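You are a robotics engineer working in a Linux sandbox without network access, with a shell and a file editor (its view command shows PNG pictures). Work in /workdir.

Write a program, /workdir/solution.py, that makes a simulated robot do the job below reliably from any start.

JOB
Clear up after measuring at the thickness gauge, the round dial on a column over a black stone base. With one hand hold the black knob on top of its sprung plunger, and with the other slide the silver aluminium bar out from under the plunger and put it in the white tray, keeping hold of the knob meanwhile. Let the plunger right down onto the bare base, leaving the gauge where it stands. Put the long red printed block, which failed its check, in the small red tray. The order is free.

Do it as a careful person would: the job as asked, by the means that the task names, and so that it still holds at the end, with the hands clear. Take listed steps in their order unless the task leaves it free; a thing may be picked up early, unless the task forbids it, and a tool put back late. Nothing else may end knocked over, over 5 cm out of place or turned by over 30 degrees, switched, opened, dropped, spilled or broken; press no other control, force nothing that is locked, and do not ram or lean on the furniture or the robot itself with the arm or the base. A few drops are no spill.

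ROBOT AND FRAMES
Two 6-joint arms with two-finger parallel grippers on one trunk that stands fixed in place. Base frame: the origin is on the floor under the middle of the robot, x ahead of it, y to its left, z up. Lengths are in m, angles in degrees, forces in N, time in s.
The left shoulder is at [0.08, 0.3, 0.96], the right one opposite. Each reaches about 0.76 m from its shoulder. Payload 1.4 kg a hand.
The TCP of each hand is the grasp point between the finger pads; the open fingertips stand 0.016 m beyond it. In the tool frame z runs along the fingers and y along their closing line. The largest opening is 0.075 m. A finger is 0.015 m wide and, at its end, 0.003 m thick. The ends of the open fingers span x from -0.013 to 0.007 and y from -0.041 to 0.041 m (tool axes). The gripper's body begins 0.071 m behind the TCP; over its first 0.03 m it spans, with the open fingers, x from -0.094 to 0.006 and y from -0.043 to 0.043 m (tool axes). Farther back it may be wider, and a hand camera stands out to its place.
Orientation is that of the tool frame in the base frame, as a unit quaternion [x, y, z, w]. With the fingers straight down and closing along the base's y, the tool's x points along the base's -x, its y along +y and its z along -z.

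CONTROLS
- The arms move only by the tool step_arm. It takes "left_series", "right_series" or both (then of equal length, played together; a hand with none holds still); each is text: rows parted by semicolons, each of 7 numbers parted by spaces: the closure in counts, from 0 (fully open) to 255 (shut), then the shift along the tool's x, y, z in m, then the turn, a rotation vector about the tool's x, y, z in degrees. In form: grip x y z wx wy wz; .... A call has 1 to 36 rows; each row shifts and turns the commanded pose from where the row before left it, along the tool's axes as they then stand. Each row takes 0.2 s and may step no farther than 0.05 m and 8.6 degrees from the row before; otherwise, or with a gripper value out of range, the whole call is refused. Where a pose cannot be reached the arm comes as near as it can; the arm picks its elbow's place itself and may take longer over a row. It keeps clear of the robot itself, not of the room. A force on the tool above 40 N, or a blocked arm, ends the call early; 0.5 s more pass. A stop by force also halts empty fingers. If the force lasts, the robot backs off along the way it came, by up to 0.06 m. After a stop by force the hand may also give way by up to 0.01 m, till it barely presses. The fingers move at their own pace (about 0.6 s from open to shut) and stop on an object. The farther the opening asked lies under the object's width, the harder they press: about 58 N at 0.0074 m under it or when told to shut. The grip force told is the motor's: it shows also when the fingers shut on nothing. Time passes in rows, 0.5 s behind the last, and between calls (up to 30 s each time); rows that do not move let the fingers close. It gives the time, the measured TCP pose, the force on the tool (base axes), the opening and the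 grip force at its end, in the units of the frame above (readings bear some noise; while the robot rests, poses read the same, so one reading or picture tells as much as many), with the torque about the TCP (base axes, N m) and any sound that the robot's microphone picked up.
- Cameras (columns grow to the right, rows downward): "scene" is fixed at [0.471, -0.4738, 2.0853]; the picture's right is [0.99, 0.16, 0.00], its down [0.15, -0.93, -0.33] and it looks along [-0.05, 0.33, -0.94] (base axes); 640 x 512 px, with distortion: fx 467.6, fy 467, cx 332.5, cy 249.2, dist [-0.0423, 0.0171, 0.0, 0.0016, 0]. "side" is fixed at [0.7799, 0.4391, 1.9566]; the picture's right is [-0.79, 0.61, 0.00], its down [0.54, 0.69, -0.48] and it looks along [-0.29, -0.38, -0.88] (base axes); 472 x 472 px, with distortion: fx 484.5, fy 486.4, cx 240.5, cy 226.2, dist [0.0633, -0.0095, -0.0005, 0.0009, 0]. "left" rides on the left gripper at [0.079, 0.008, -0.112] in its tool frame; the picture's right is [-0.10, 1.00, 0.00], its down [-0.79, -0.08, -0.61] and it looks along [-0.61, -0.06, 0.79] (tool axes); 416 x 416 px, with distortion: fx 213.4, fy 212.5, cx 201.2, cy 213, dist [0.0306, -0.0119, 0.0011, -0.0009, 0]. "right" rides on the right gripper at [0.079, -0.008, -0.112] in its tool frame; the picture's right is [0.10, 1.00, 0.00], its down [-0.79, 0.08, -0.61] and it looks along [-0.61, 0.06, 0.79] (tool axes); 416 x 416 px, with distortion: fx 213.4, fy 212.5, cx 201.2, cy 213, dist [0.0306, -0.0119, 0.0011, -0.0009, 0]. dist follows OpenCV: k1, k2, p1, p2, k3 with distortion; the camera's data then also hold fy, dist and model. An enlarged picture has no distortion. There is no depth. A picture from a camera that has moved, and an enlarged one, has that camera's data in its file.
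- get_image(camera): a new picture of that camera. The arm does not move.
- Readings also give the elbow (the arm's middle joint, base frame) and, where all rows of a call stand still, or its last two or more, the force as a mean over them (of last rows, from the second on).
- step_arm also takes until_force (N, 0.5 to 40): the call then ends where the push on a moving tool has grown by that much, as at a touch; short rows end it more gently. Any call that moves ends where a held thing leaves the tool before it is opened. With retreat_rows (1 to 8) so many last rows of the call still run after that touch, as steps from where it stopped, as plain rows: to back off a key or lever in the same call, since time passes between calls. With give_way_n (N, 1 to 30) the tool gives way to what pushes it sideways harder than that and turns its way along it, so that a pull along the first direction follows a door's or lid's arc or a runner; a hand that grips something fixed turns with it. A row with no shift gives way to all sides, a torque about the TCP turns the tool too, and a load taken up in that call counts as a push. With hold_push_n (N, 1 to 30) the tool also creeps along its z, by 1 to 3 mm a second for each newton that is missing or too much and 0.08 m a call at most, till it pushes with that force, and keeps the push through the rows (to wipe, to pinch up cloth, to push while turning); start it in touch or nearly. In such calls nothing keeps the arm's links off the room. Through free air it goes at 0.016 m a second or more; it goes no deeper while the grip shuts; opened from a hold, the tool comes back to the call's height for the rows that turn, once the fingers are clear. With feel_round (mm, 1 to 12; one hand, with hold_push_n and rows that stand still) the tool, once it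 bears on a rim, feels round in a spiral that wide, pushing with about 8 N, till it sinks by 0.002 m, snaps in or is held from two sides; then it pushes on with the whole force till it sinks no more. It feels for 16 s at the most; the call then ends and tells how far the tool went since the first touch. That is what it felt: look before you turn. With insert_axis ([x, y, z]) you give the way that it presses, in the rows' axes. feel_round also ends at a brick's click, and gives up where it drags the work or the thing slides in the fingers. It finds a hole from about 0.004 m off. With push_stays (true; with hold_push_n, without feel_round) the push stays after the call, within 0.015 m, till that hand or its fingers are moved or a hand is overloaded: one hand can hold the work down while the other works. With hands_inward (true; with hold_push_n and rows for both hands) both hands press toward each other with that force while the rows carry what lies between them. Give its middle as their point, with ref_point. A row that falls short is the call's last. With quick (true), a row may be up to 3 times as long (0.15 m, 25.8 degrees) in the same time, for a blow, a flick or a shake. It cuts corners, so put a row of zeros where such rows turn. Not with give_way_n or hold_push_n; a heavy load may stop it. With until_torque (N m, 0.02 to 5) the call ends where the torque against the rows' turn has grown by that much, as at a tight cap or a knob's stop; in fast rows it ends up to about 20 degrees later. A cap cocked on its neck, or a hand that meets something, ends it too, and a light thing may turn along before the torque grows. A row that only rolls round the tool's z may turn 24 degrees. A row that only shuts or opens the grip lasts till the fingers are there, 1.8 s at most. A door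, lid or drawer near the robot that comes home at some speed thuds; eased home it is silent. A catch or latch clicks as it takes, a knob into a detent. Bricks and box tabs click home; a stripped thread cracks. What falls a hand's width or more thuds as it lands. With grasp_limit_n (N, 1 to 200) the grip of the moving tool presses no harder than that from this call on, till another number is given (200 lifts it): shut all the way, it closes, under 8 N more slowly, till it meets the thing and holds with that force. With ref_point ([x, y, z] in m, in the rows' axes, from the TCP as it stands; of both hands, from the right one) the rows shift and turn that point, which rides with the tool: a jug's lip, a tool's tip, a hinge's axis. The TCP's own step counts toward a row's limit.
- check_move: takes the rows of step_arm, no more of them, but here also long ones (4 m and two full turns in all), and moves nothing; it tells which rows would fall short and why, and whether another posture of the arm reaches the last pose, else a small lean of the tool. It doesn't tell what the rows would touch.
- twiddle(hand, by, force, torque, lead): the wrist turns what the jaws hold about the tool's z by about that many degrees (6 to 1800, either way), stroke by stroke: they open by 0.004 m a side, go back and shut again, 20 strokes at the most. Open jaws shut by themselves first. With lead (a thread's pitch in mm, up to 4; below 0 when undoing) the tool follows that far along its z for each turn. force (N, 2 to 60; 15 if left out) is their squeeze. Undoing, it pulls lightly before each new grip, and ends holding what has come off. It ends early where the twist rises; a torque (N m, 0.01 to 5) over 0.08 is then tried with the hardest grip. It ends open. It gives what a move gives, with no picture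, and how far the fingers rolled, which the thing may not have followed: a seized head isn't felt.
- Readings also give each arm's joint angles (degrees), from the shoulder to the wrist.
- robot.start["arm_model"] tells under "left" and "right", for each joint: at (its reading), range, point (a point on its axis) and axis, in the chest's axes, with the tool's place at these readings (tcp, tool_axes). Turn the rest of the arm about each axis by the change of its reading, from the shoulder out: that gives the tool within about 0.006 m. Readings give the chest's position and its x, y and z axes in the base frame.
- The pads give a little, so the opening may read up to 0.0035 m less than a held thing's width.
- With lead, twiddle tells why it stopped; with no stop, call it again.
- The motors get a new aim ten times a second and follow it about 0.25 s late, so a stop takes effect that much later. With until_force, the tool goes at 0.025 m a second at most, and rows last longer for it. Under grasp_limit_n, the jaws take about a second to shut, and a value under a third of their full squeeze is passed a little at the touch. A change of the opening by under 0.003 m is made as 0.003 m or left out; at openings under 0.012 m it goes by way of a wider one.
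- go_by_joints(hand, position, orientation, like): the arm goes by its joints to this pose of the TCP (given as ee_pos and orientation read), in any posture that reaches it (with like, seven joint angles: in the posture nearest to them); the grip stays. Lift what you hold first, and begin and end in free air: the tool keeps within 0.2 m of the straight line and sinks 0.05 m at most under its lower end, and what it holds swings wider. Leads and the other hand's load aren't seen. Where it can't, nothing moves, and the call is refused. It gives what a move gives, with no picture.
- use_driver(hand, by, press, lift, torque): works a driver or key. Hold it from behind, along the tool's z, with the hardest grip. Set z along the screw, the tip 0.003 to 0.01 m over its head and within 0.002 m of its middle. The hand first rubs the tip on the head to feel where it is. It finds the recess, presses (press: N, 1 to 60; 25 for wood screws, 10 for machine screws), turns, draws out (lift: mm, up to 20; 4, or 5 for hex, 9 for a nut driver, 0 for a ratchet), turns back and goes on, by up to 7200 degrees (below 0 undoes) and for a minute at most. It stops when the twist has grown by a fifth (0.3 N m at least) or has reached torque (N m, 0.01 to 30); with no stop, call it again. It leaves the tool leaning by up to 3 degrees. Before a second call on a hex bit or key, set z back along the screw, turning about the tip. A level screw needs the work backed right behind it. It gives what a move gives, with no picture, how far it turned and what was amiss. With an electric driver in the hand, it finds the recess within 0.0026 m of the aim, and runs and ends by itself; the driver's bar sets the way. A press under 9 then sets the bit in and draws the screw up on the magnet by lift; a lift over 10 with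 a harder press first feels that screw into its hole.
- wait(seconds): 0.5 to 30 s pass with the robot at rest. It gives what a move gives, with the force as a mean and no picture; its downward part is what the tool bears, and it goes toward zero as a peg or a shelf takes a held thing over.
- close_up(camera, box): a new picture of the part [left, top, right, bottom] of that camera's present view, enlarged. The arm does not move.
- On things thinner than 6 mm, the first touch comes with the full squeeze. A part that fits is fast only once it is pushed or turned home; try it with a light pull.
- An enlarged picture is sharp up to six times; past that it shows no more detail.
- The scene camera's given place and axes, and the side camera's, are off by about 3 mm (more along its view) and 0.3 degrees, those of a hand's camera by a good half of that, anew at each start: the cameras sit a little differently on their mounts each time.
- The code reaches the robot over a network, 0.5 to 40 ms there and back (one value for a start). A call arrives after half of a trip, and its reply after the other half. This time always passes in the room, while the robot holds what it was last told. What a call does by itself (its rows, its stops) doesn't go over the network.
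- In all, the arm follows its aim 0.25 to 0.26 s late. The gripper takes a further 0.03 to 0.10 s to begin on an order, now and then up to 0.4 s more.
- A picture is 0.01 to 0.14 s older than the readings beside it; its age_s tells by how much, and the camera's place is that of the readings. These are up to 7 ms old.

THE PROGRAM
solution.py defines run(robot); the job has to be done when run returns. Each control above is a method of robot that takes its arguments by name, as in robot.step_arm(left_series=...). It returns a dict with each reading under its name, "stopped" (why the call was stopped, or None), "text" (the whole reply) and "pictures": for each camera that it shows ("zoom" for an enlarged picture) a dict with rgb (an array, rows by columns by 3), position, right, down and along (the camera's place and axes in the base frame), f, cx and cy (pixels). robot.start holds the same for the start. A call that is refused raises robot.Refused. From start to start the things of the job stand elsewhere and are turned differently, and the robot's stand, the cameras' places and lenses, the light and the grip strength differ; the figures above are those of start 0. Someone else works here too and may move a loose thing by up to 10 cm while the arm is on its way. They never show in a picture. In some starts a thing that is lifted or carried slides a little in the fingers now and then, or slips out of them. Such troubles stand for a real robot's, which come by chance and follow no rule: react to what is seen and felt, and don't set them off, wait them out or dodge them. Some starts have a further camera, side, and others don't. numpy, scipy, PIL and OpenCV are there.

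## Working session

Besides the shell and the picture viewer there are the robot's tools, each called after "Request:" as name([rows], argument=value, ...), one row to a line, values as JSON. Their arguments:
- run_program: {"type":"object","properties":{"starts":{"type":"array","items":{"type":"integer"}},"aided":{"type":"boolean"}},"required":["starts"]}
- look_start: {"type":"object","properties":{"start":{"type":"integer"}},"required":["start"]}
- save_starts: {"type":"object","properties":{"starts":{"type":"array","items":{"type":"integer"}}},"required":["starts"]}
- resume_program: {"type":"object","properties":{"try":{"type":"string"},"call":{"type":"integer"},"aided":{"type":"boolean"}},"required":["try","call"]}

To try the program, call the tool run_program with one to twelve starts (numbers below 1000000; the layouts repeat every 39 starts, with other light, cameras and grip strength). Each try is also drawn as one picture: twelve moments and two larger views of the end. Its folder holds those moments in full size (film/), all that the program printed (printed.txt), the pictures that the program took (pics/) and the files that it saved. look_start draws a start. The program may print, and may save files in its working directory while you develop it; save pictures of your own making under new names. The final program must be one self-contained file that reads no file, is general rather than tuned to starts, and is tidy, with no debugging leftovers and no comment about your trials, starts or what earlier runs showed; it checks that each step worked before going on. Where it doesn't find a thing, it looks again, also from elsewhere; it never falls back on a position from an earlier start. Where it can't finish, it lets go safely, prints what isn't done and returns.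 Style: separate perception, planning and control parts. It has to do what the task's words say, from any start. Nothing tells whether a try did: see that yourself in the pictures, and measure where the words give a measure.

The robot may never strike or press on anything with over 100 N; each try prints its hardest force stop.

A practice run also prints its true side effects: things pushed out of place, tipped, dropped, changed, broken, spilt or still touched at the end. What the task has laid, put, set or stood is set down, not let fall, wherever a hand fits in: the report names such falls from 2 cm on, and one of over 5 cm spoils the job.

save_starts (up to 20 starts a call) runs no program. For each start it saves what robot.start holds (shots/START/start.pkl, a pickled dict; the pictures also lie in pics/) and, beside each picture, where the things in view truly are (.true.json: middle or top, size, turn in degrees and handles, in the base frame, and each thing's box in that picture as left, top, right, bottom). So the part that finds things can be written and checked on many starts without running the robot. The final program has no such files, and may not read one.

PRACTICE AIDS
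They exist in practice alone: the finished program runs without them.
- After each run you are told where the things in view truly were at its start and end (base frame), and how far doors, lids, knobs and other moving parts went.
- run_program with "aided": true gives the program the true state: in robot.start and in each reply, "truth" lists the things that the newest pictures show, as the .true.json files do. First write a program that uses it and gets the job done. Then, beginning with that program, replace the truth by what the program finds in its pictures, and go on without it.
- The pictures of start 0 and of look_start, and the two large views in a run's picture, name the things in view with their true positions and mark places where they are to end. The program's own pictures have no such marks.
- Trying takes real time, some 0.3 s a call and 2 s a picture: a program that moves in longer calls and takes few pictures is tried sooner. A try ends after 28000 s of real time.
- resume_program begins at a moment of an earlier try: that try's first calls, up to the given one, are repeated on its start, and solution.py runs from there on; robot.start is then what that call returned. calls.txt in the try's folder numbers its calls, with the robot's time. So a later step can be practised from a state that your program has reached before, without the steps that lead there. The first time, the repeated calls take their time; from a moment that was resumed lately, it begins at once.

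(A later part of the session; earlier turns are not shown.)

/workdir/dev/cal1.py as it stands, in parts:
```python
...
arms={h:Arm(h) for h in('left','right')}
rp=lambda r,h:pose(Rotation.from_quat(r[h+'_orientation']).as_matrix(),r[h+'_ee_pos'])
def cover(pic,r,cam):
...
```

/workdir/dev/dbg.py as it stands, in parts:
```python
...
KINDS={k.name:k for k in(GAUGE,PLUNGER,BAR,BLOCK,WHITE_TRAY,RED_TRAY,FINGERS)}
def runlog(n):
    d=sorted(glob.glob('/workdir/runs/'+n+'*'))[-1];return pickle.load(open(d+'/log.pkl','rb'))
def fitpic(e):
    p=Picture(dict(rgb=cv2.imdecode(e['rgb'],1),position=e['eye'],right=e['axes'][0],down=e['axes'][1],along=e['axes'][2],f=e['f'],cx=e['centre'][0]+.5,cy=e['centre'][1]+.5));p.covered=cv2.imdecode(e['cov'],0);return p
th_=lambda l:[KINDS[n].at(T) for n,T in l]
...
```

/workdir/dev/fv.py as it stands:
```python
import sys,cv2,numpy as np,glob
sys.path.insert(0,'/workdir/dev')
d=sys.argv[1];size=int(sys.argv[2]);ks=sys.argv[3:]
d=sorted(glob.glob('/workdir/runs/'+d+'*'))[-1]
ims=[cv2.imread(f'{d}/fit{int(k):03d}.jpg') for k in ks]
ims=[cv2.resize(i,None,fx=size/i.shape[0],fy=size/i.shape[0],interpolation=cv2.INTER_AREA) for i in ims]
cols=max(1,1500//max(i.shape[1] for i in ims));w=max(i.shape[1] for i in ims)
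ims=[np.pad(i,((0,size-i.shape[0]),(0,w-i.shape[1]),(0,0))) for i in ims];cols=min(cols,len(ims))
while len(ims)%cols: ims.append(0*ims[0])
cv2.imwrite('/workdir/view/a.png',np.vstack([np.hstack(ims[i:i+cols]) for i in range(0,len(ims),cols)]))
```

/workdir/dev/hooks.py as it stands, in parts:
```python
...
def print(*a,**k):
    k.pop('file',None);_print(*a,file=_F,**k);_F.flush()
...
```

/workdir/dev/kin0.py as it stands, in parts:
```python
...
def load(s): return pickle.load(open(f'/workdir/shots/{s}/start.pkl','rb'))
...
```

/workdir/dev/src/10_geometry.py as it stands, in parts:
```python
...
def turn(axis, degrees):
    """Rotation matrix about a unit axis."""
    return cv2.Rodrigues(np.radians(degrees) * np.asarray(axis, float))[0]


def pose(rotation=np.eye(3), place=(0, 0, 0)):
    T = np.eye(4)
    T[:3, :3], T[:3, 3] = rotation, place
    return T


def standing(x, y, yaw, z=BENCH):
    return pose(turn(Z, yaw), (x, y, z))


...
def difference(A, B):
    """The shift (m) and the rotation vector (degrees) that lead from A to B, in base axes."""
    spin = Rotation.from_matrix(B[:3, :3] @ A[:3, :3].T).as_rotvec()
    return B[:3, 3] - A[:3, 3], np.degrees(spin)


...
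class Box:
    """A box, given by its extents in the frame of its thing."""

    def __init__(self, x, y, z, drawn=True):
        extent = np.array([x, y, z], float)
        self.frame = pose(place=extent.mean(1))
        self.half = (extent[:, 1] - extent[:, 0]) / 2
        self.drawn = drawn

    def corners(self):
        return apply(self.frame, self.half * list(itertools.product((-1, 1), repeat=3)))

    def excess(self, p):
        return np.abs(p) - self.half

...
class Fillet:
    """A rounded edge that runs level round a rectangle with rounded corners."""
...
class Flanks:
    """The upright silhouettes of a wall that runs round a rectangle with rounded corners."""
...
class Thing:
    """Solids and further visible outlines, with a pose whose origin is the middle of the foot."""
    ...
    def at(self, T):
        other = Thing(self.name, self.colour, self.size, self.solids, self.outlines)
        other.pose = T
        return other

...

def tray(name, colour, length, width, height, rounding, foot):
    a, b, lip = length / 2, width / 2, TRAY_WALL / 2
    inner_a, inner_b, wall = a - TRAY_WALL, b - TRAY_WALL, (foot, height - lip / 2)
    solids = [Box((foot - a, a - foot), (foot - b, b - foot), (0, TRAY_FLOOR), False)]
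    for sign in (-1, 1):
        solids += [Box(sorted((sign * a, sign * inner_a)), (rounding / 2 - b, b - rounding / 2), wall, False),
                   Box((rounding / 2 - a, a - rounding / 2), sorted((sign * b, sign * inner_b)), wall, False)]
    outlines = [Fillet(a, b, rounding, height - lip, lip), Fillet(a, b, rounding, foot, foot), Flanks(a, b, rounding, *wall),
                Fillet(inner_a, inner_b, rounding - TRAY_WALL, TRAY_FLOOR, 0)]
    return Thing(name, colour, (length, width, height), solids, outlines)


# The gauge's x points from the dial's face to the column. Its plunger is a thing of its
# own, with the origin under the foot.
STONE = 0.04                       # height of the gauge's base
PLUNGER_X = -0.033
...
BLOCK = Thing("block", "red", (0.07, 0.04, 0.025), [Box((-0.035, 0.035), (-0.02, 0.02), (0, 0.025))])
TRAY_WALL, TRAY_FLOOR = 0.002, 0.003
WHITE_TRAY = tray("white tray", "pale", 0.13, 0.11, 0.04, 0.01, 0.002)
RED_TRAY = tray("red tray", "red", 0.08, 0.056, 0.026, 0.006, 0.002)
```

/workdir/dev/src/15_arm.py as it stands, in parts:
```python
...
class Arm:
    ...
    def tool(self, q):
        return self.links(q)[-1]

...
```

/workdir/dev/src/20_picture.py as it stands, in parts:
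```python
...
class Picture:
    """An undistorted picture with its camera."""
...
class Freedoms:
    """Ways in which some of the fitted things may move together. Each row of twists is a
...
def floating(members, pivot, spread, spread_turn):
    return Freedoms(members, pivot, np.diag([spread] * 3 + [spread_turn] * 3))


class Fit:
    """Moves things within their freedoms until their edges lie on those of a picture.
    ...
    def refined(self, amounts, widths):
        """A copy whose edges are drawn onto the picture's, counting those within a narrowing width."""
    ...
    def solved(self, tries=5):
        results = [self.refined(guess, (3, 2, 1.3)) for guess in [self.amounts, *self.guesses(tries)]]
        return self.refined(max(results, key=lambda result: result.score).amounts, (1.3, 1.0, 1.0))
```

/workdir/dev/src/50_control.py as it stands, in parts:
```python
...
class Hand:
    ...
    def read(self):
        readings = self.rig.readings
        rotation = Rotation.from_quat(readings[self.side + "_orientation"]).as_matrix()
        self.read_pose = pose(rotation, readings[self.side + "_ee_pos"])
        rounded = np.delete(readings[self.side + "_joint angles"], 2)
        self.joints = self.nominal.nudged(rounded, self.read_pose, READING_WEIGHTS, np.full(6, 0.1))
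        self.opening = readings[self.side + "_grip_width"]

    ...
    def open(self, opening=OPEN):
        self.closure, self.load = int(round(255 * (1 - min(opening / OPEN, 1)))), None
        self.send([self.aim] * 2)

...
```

```bash
cat /workdir/runs/009*/log.txt
```

```text
[ 0.     59.0092 34.1447 46.8461 90.     -0.    ]
to 20 0 lag   -9  101  -95   22   -6   16 mm [-1.4  0.7  4.9]
still 1 2 lag   -6   99  -96   24    2   15 mm [-1.4  0.6  4.6]
still 1 2 lag   -6   99  -96   24    2   15 mm [-1.4  0.6  4.6]
still 1 2 lag   -6   98  -96   24    2   15 mm [-1.4  0.6  4.5]
weak-4 6 3 lag   -7  -99   16  -31    1   14 mm [-1.3  0.7 -9.7]
back 3 0 lag  -10  118 -125   99    1   13 mm [0.6 1.  6.3]
still 1 1 lag  -10  119 -125   99    1   13 mm [0.6 1.  6.4]
still 1 1 lag  -10  119 -125   99    1   13 mm [0.6 1.  6.4]
still 1 1 lag  -10  118 -124  100    1   13 mm [0.7 1.  6.4]
weak4 6 3 lag   -7  119 -127   82    2   14 mm [0.3 0.7 6.1]
back 3 0 lag   -8 -102    2  -30   -1    6 mm [ -1.7   0.8 -11.1]
still 1 1 lag   -8 -102    2  -30   -1    6 mm [ -1.7   0.8 -11.1]
still 1 1 lag   -8  -99   -4  -26   -1    6 mm [ -1.7   0.8 -11.1]
still 1 1 lag   -8  -97   -5  -28   -1    6 mm [ -1.8   0.8 -11. ]
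J3 0.3 2 0 lag   -3  -50   78  -81    2    9 mm [-1.   0.3 -1.9]
J3 0.6 2 0 lag   -5  -21  -40   11    0    8 mm [-0.9  0.5 -4.5]
J3 0.9 2 0 lag   -1  -20  -97   41    2   10 mm [-1.5  0.1 -7.4]
J3 1.2 2 0 lag   -6  -24  -14   12    1    7 mm [-0.1  0.6 -3.1]
J3 1.5 2 0 lag   -7  -24   15    2    1   14 mm [ 0.4  0.7 -1.4]
J3 1.2 2 0 lag   -1  -25   16  -23    2   10 mm [-0.5  0.1 -2. ]
J3 0.9 2 0 lag  -13  -24   85  -40   -6    1 mm [0.9 1.2 2.1]
J3 0.6 2 0 lag  -13  -32   22  -34   -2    0 mm [-0.8  1.3 -2.6]
J3 0.3 2 0 lag   -8  -27   59  -60   -1    3 mm [-0.7  0.8 -0.3]
J3 0.0 2 0 lag   -5  -31   26  -32   -1   -3 mm [-0.6  0.5 -2.2]
J3 -0.3 2 0 lag   -3  -35   23  -54   -1   -2 mm [-1.6  0.3 -3.3]
J3 -0.6 2 0 lag   -1    3 -165   93    7   -3 mm [-1.3  0.3 -8.4]
J3 0.0 2 0 lag  -11  -16   42  -51  -15   -3 mm [-0.8  0.8 -0.1]
J4 0.3 2 0 lag  -12   -6  -43   35   -2    1 mm [ 0.   1.2 -2.7]
J4 0.6 2 0 lag   -7    4  -95   68   -1    4 mm [-0.3  0.7 -4.2]
J4 0.9 2 0 lag   -4   10  -92   50    1    5 mm [-0.7  0.4 -3.7]
J4 1.2 2 0 lag   -3    4  -25   -6   -1   -2 mm [-0.9  0.3 -1.3]
J4 1.5 2 0 lag   -2    7  -67   58    0   -1 mm [ 0.2  0.2 -2.4]
J4 1.2 2 0 lag   -1    1  -21  -11    0   -1 mm [-1.   0.1 -1.4]
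J4 0.9 2 0 lag   -5    1  -18  -23   -1   -3 mm [-1.3  0.5 -1.4]
J4 0.6 2 0 lag    3   -6   28  -44    1    2 mm [-0.9 -0.3  0.3]
J4 0.3 2 0 lag    0   12  -45   15    0    0 mm [-0.7  0.  -1.4]
J4 0.0 2 0 lag    0    9  -58   12    0    0 mm [-1.2  0.  -2.5]
J4 -0.3 2 0 lag   -2   10  -56  -17   -1   -1 mm [-2.2  0.2 -2.9]
J4 -0.6 2 0 lag   -3   11  -45   13   -1   -2 mm [-0.7  0.3 -1.5]
J4 0.0 2 0 lag   -2   -2  -66  -15    0   -1 mm [-2.5  0.2 -4.8]
real 97 s, cpu 1
```

```bash
cd /workdir/dev; export OMP_NUM_THREADS=1 OPENBLAS_NUM_THREADS=1; cat > v2.py <<'EOF'
from cal1 import *
for s in(0,5):
    TT,log=pickle.load(open(f'../runs/005_start{s}/e2.pkl','rb'))
    for e in log:
        if e['cam'] in arms:
            r=e['r'];h=e['cam'];q=np.delete(r[h+'_joint angles'],2)
            sh,sp=difference(arms[h].tool(q),rp(r,h));print(h[0],q,np.round(sh*1000,1),np.round(sp,2),r[h+'_joint angles'][2])
EOF
python v2.py | head -24
```

```text
r [32.5  0.2 92.  40.  89.8  0.2] [-0.3 -0.  -0.2] [-0.07  0.17 -0.14] 0.0
r [32.5  0.2 92.  40.  89.8  0.2] [-0.3 -0.  -0.2] [-0.07  0.17 -0.14] 0.0
r [32.2 -7.1 96.  26.6 89.7  0.3] [-0.1  0.2 -0.1] [ 0.04 -0.01  0.04] 0.0
r [32.2 -7.1 96.  26.6 89.7  0.3] [-0.1  0.2 -0.1] [ 0.04 -0.01  0.04] 0.0
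r [32.6 -2.1 96.2 16.3 89.8  0.1] [ 0.3 -0.2  0.3] [ 0.04  0.03 -0.06] 0.0
r [32.6 -2.1 96.2 16.3 89.8  0.1] [ 0.3 -0.2  0.3] [ 0.04  0.03 -0.06] 0.0
r [ 20.7  -2.  106.4  -2.   58.7  -5.9] [ 0.2 -0.4 -0.1] [-0.04  0.06 -0.04] 0.0
r [ 20.7  -2.  106.4  -2.   58.7  -5.9] [ 0.2 -0.4 -0.1] [-0.04  0.06 -0.04] 0.0
r [ -3.2   7.9 104.8  36.8  89.5  -0.2] [0.2 0.3 0.4] [-0.05 -0.01 -0.  ] 0.0
r [ -3.2   7.9 104.8  36.8  89.5  -0.2] [0.2 0.3 0.4] [-0.05 -0.01 -0.  ] 0.0
r [-7.7 31.3 75.  63.4 89.5 45. ] [-0.  -0.4  0.2] [ 0.01 -0.05 -0.06] 0.0
r [-7.7 31.3 75.  63.4 89.5 45. ] [-0.  -0.4  0.2] [ 0.01 -0.05 -0.06] 0.0
r [-19.4  36.4  64.7  49.1  89.9   0.4] [0.1 0.1 0.4] [-0.06 -0.13 -0.01] 0.0
r [-19.4  36.4  64.7  49.1  89.9   0.4] [0.1 0.1 0.4] [-0.06 -0.13 -0.01] 0.0
l [ 25.1   0.  102.9  33.4  80.  -10.3] [-0.  -0.4 -0.1] [ 0.05  0.01 -0.1 ] 0.0
l [ 25.1   0.  102.9  33.4  80.  -10.3] [-0.  -0.4 -0.1] [ 0.05  0.01 -0.1 ] 0.0
l [ 10.2  36.4  63.5  66.2  38.7 -73. ] [0.  0.3 0.3] [0.01 0.04 0.06] 0.0
l [ 10.2  36.4  63.5  66.2  38.7 -73. ] [0.  0.3 0.3] [0.01 0.04 0.06] 0.0
l [ 14.7  36.9  68.8  54.7  38.9 -66.4] [ 0.1 -0.1 -0.2] [ 0.02 -0.07  0.03] 0.0
l [ 14.7  36.9  68.8  54.7  38.9 -66.4] [ 0.1 -0.1 -0.2] [ 0.02 -0.07  0.03] 0.0
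l [ -0.9   5.  106.2  29.5  89.5  -0.3] [ 0.3 -0.1  0.4] [ 0.08 -0.1  -0.03] 0.0
l [ -0.9   5.  106.2  29.5  89.5  -0.3] [ 0.3 -0.1  0.4] [ 0.08 -0.1  -0.03] 0.0
l [-4.4 32.2 66.9 60.4 88.9 36.3] [ 0.2 -0.6 -0.3] [ 0.03 -0.06 -0.05] 0.0
l [-4.4 32.2 66.9 60.4 88.9 36.3] [ 0.2 -0.6 -0.3] [ 0.03 -0.06 -0.05] 0.0
```

```bash
cd /workdir/dev; export OMP_NUM_THREADS=1 OPENBLAS_NUM_THREADS=1; cat >> dbg.py <<'EOF'
TN={'gauge':'thickness gauge','plunger':'thickness gauge lifting knob','bar':'profile offcut','white tray':'flake tray','block':'rough printed block','red tray':'red parts tray'}
def tru(e,name):
    for t in e['truth'] or []:
        if t['name']==TN[name]: return t
EOF
cat > v3.py <<'EOF'
from dbg import *
L=runlog('008_start8')
print(tru(L['fits'][14],'block'))
for k,e in enumerate(L['fits']):
    if e['cam']=='right' and len(e['end'])==2:
        a,b=th_(e['end']);ta,tb=tru(e,a.name),tru(e,b.name);R=a.pose[:3,:3]
        est=(b.middle-a.middle)@R;tr=(np.array(tb['centre'])-ta['centre'])@turn(Z,ta['yaw'])
        v=(a.middle-e['eye'])@R;print(k,np.round(1000*est,1),np.round(1000*tr,1),'err',np.round(1000*(est-tr),1),'view',np.round(1000*v))
EOF
python v3.py; python fv.py 008_start8 480 13 15 20
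```

```text
{'name': 'rough printed block', 'centre': [0.59, -0.38, 0.934], 'size': [0.04, 0.07, 0.025], 'yaw': 21.0, 'tilt': 1, 'foot_top_z': [0.921, 0.947]}
13 [-1.7  7.3 91.1] [-2.2  8.3 89. ] err [ 0.4 -1.   2.1] view [ 140.    5. -139.]
14 [ 3.4  2.7 62.1] [ 2.4  3.4 61. ] err [ 1.1 -0.7  1.1] view [ 137.    2. -104.]
15 [-3.5 -1.4 43.1] [-3.2  0.1 41. ] err [-0.3 -1.6  2.1] view [143.  12. -90.]
16 [-0.5  2.5 35.2] [ 0.1  3.2 34. ] err [-0.7 -0.6  1.2] view [140.   6. -82.]
17 [-1.  -2.8 45.9] [-0.7 -1.9 44. ] err [-0.3 -0.9  1.9] view [140.   9. -94.]
18 [ 2.2  3.9 39.9] [ 2.7  4.3 38. ] err [-0.5 -0.4  1.9] view [137.   4. -85.]
19 [-0.7 -2.3 41.6] [-0.7 -1.9 40. ] err [ 0.  -0.5  1.6] view [140.  11. -89.]
20 [-1.  -0.6 34.6] [-0.9  0.4 34. ] err [-0.1 -0.9  0.6] view [140.   9. -83.]
```

View /workdir/view/a.png

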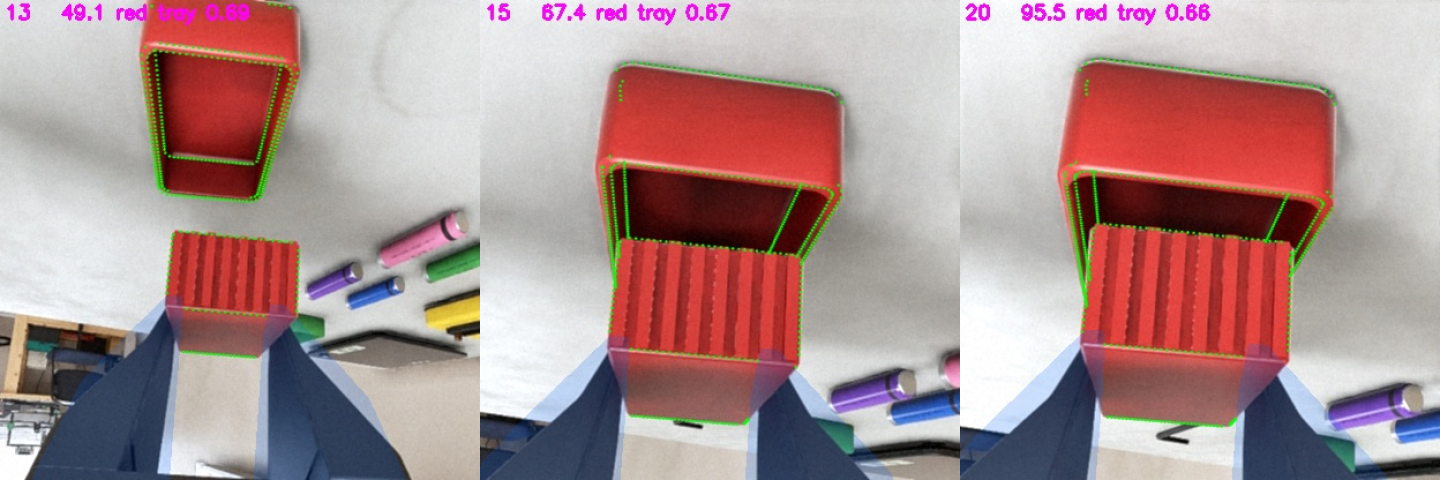

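```bash
cd /workdir/dev; export OMP_NUM_THREADS=1 OPENBLAS_NUM_THREADS=1; python - <<'EOF'
p='src/10_geometry.py';s=open(p).read()
s=s.replace('''    """A box, given by its extents in the frame of its thing."""

    def __init__(self, x, y, z, drawn=True):
        extent = np.array([x, y, z], float)
        self.frame = pose(place=extent.mean(1))
''','''    """A box, given by its extents in the frame of its thing, or in a frame set in that."""

    def __init__(self, x, y, z, drawn=True, frame=np.eye(4)):
        extent = np.array([x, y, z], float)
        self.frame = frame @ pose(place=extent.mean(1))
''')
a=s.index('def tray(');b=s.index('# The gauge\'s x points')
s=s[:a]+'''def tray(name, colour, length, width, height, rounding, foot):
    a, b, lip = length / 2, width / 2, TRAY_WALL / 2
    wall = (foot, height - lip / 2)
    solids = [Box((foot - a, a - foot), (foot - b, b - foot), (0, TRAY_FLOOR), False)]
    ring = np.array([(a, rounding - b), (a, b - rounding), (a - rounding, b), (rounding - a, b)])
    ring = np.vstack([ring, -ring])
    for start, (dx, dy) in zip(ring, np.roll(ring, -1, 0) - ring):
        frame = standing(*start, np.degrees(np.arctan2(dy, dx)), 0)
        solids.append(Box((0, np.hypot(dx, dy)), (0, TRAY_WALL), wall, False, frame))
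    outlines = [Fillet(a, b, rounding, height - lip, lip), Fillet(a, b, rounding, foot, foot), Flanks(a, b, rounding, *wall),
                Fillet(a - TRAY_WALL, b - TRAY_WALL, rounding - TRAY_WALL, TRAY_FLOOR, 0)]
    return Thing(name, colour, (length, width, height), solids, outlines)


'''+s[b:]
open(p,'w').write(s)
EOF
cat > cal3.py <<'EOF'
from cal1 import *
import dbg
def mk(name,colour,size):
    def f(p):
        length,width,height=p['l'],p['w'],p['h'];dbg.TRAY_WALL=p['wall'];rounding,foot=p['r'],p['foot']
        t=tray(name,colour,length,width,height,rounding,foot);a,b=length/2,width/2
        t.outlines[3]=Fillet(a-p['fi'],b-p['fi'],max(rounding-p['fi'],0.001),p['fz'],0)
        t.outlines[1]=Fillet(a-p['tp'],b-p['tp'],rounding,foot,foot)
        return t
    return f,dict(l=size[0],w=size[1],h=size[2],wall=0.002,r=size[3],foot=0.002,fi=0.002,fz=0.003,tp=0)
P0={'red tray':mk('red tray','red',(0.08,0.056,0.026,0.006)),'white tray':mk('white tray','pale',(0.13,0.11,0.04,0.01))}
name=sys.argv[1];f,p=P0[name];items=[]
for d in sorted(glob.glob('/workdir/runs/00[78]*')):
    for e in pickle.load(open(d+'/log.pkl','rb'))['fits']:
        if e['end'][0][0]==name and e['support'][0]>0.5 and (name[0]=='w' or e.get('cam')=='right'): items.append([fitpic(e),e['end'][0][1],th_(e['end'][1:]+e['bl'])])
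for s,tag,cam,names,e,poses,sc in pickle.load(open('/tmp/cal.pkl','rb')):
    if names[0]==name and (tag.endswith('2') or name[0]=='w' and cam not in arms):
        pic=Picture(e['pic']);cover(pic,e['r'],cam);items.append([pic,poses[0],[]])
def ev(p,upd=False):
    sh=f(p);tot=0
    for it in items:
        t=sh.at(it[1]);F=Fit(it[0],[t],[floating([0],t.middle,0.006,3)],[b for b in it[2] if b.name=='block'])
        F=F.refined(F.amounts,(2,1.3,1.0) if upd else (1.0,1.0));tot+=F.score
        if upd: it[1]=F.things[0].pose
    return tot/len(items)
print(len(items),ev(p,True))
for step in(0.001,0.0005,0.00025):
    ev(p,True);best=ev(p)
    for k in ('foot','r','fi','fz','wall','tp','h','w'):
        for sg in(1,-1):
            imp=False
            for _ in range(4):
                q=dict(p);q[k]+=sg*step
                if k in('wall','foot') and q[k]<0.0005 or q['foot']>=q['r']: break
                v=ev(q)
                if v>best: best,p,imp=v,q,True
                else: break
            if imp: break
    print(name,round(best,4),{k:round(v*1000,2) for k,v in p.items()},flush=True)
EOF
(python cal3.py 'red tray' > /tmp/r.txt 2>&1 &  python cal3.py 'white tray' > /tmp/w.txt 2>&1; wait); cat /tmp/r.txt /tmp/w.txt
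```

```text
25 0.6769482272857045
red tray 0.7134 {'l': 80.0, 'w': 56.0, 'h': 26.0, 'wall': 2.0, 'r': 6.0, 'foot': 2.0, 'fi': 1.0, 'fz': 4.0, 'tp': 0}
red tray 0.7329 {'l': 80.0, 'w': 56.0, 'h': 25.5, 'wall': 2.5, 'r': 5.5, 'foot': 2.5, 'fi': 1.5, 'fz': 3.0, 'tp': 0}
red tray 0.7494 {'l': 80.0, 'w': 56.0, 'h': 25.5, 'wall': 2.5, 'r': 5.5, 'foot': 2.25, 'fi': 2.0, 'fz': 3.0, 'tp': 0}
20 0.6292976233828624
white tray 0.6883 {'l': 130.0, 'w': 110.0, 'h': 40.0, 'wall': 2.0, 'r': 10.0, 'foot': 1.0, 'fi': 1.0, 'fz': -1.0, 'tp': 0}
white tray 0.7256 {'l': 130.0, 'w': 110.0, 'h': 39.5, 'wall': 1.5, 'r': 10.5, 'foot': 0.5, 'fi': 0.5, 'fz': -0.5, 'tp': 0}
white tray 0.7336 {'l': 130.0, 'w': 110.0, 'h': 39.75, 'wall': 1.75, 'r': 10.25, 'foot': 0.5, 'fi': 0.25, 'fz': -0.25, 'tp': 0}
```

```bash
cd /workdir/dev; export OMP_NUM_THREADS=1 OPENBLAS_NUM_THREADS=1; sed -i 's/TRAY_WALL, TRAY_FLOOR = 0.002, 0.003/TRAY_WALL, TRAY_FLOOR = 0.0023, 0.003/; s/0.13, 0.11, 0.04, 0.01, 0.002)/0.13, 0.11, 0.04, 0.01, 0.0015)/; s/0.08, 0.056, 0.026, 0.006, 0.002)/0.08, 0.056, 0.026, 0.0057, 0.0022)/' src/10_geometry.py
cat >> dbg.py <<'EOF'
def refit(e,sub={}):
    g=lambda l:[sub.get(n,KINDS.get(n)).at(T) for n,T in l]
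    return Fit(fitpic(e),g(e['start']),[Freedoms(*f) for f in e['fr']],g(e['bl'])).solved()
EOF
cat > v4.py <<'EOF'
from dbg import *
import copy
nf={}
for t in(RED_TRAY,WHITE_TRAY):
    u=t.at(None);u.outlines=t.outlines[:3];nf[t.name]=u
for r in('008_start8','008_start0','008_start3','008_start12','007'):
  L=runlog(r)
  for k,e in enumerate(L['fits']):
    if 'tray' not in e['end'][0][0]: continue
    out=[]
    for sub in({},nf):
        F=refit(e,sub);s='%.2f'%F.support[0]
        if len(e['end'])==2:
            a,b=F.things;R=a.pose[:3,:3];est=(b.middle-a.middle)@R
            if 'truth' in e:
                ta,tb=tru(e,a.name),tru(e,b.name);est=est-(np.array(tb['centre'])-ta['centre'])@turn(Z,ta['yaw'])
            s+=str(np.round(1000*est,1))
        out.append(s)
    if e.get('cam')!='right' or len(e['end'])==2: print(r[-3:],k,e.get('cam'),e['end'][0][0],'%.2f'%e['support'][0],*out)
EOF
python v4.py
```

```text
rt8 1 scene red tray 0.53 0.67 0.77
rt8 2 scene red tray 0.23 0.26 0.30
rt8 3 scene red tray 0.57 0.67 0.76
rt8 4 scene white tray 0.75 0.66 0.69
rt8 13 right red tray 0.69 0.76[-0.9 -0.7  1.7] 0.86[ 0.6 -0.   1. ]
rt8 14 right red tray 0.64 0.66[ 1.6 -0.8  0.7] 0.70[-1.1 -1.9  3.4]
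rt8 15 right red tray 0.67 0.66[ 0.7 -1.5  1.5] 0.67[-0.1 -2.2  1.4]
rt8 16 right red tray 0.62 0.60[-0.1 -0.6  0.9] 0.67[-0.3 -1.   0.3]
rt8 17 right red tray 0.66 0.66[ 0.5 -0.8  1.3] 0.74[ 0.5 -0.8  1.5]
rt8 18 right red tray 0.65 0.64[-0.5 -1.   1.5] 0.72[-0.4 -0.9  1.4]
rt8 19 right red tray 0.64 0.60[ 0.7 -0.4  1.1] 0.68[ 0.8 -0.5  1. ]
rt8 20 right red tray 0.66 0.60[ 0.4 -0.9  0.3] 0.64[ 0.6 -0.9  0.1]
rt8 21 scene red tray 0.56 0.68 0.69
rt0 1 scene red tray 0.73 0.68 0.75
rt0 2 scene white tray 0.79 0.76 0.78
rt3 1 scene red tray 0.72 0.72 0.80
rt3 2 scene white tray 0.67 0.57 0.63
t12 1 scene red tray 0.53 0.64 0.70
t12 2 scene red tray 0.31 0.34 0.36
t12 3 scene red tray 0.18 0.18 0.20
t12 4 scene red tray 0.31 0.35 0.38
t12 5 scene red tray 0.53 0.63 0.70
t12 6 scene red tray 0.28 0.24 0.28
t12 7 scene red tray 0.32 0.27 0.27
t12 8 scene red tray 0.34 0.40 0.40
t12 9 scene white tray 0.67 0.59 0.67
007 1 None red tray 0.54 0.66 0.76
007 2 None red tray 0.25 0.26 0.30
007 3 None red tray 0.56 0.67 0.76
007 4 None white tray 0.75 0.66 0.69
007 6 None red tray 0.54 0.67 0.77
007 7 None red tray 0.54 0.66 0.77
007 8 None red tray 0.52 0.66 0.76
007 9 None red tray 0.53 0.66 0.76
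007 10 None red tray 0.26 0.28 0.31
007 11 None red tray 0.31 0.33 0.40
007 12 None red tray 0.07 0.09 0.11
007 18 None red tray 0.61 0.68[-9.3  8.4 49.1] 0.74[-8.9  8.6 48.8]
007 19 None red tray 0.64 0.60[ 3.2 -0.8 33. ] 0.67[ 3.3 -0.9 32.9]
```

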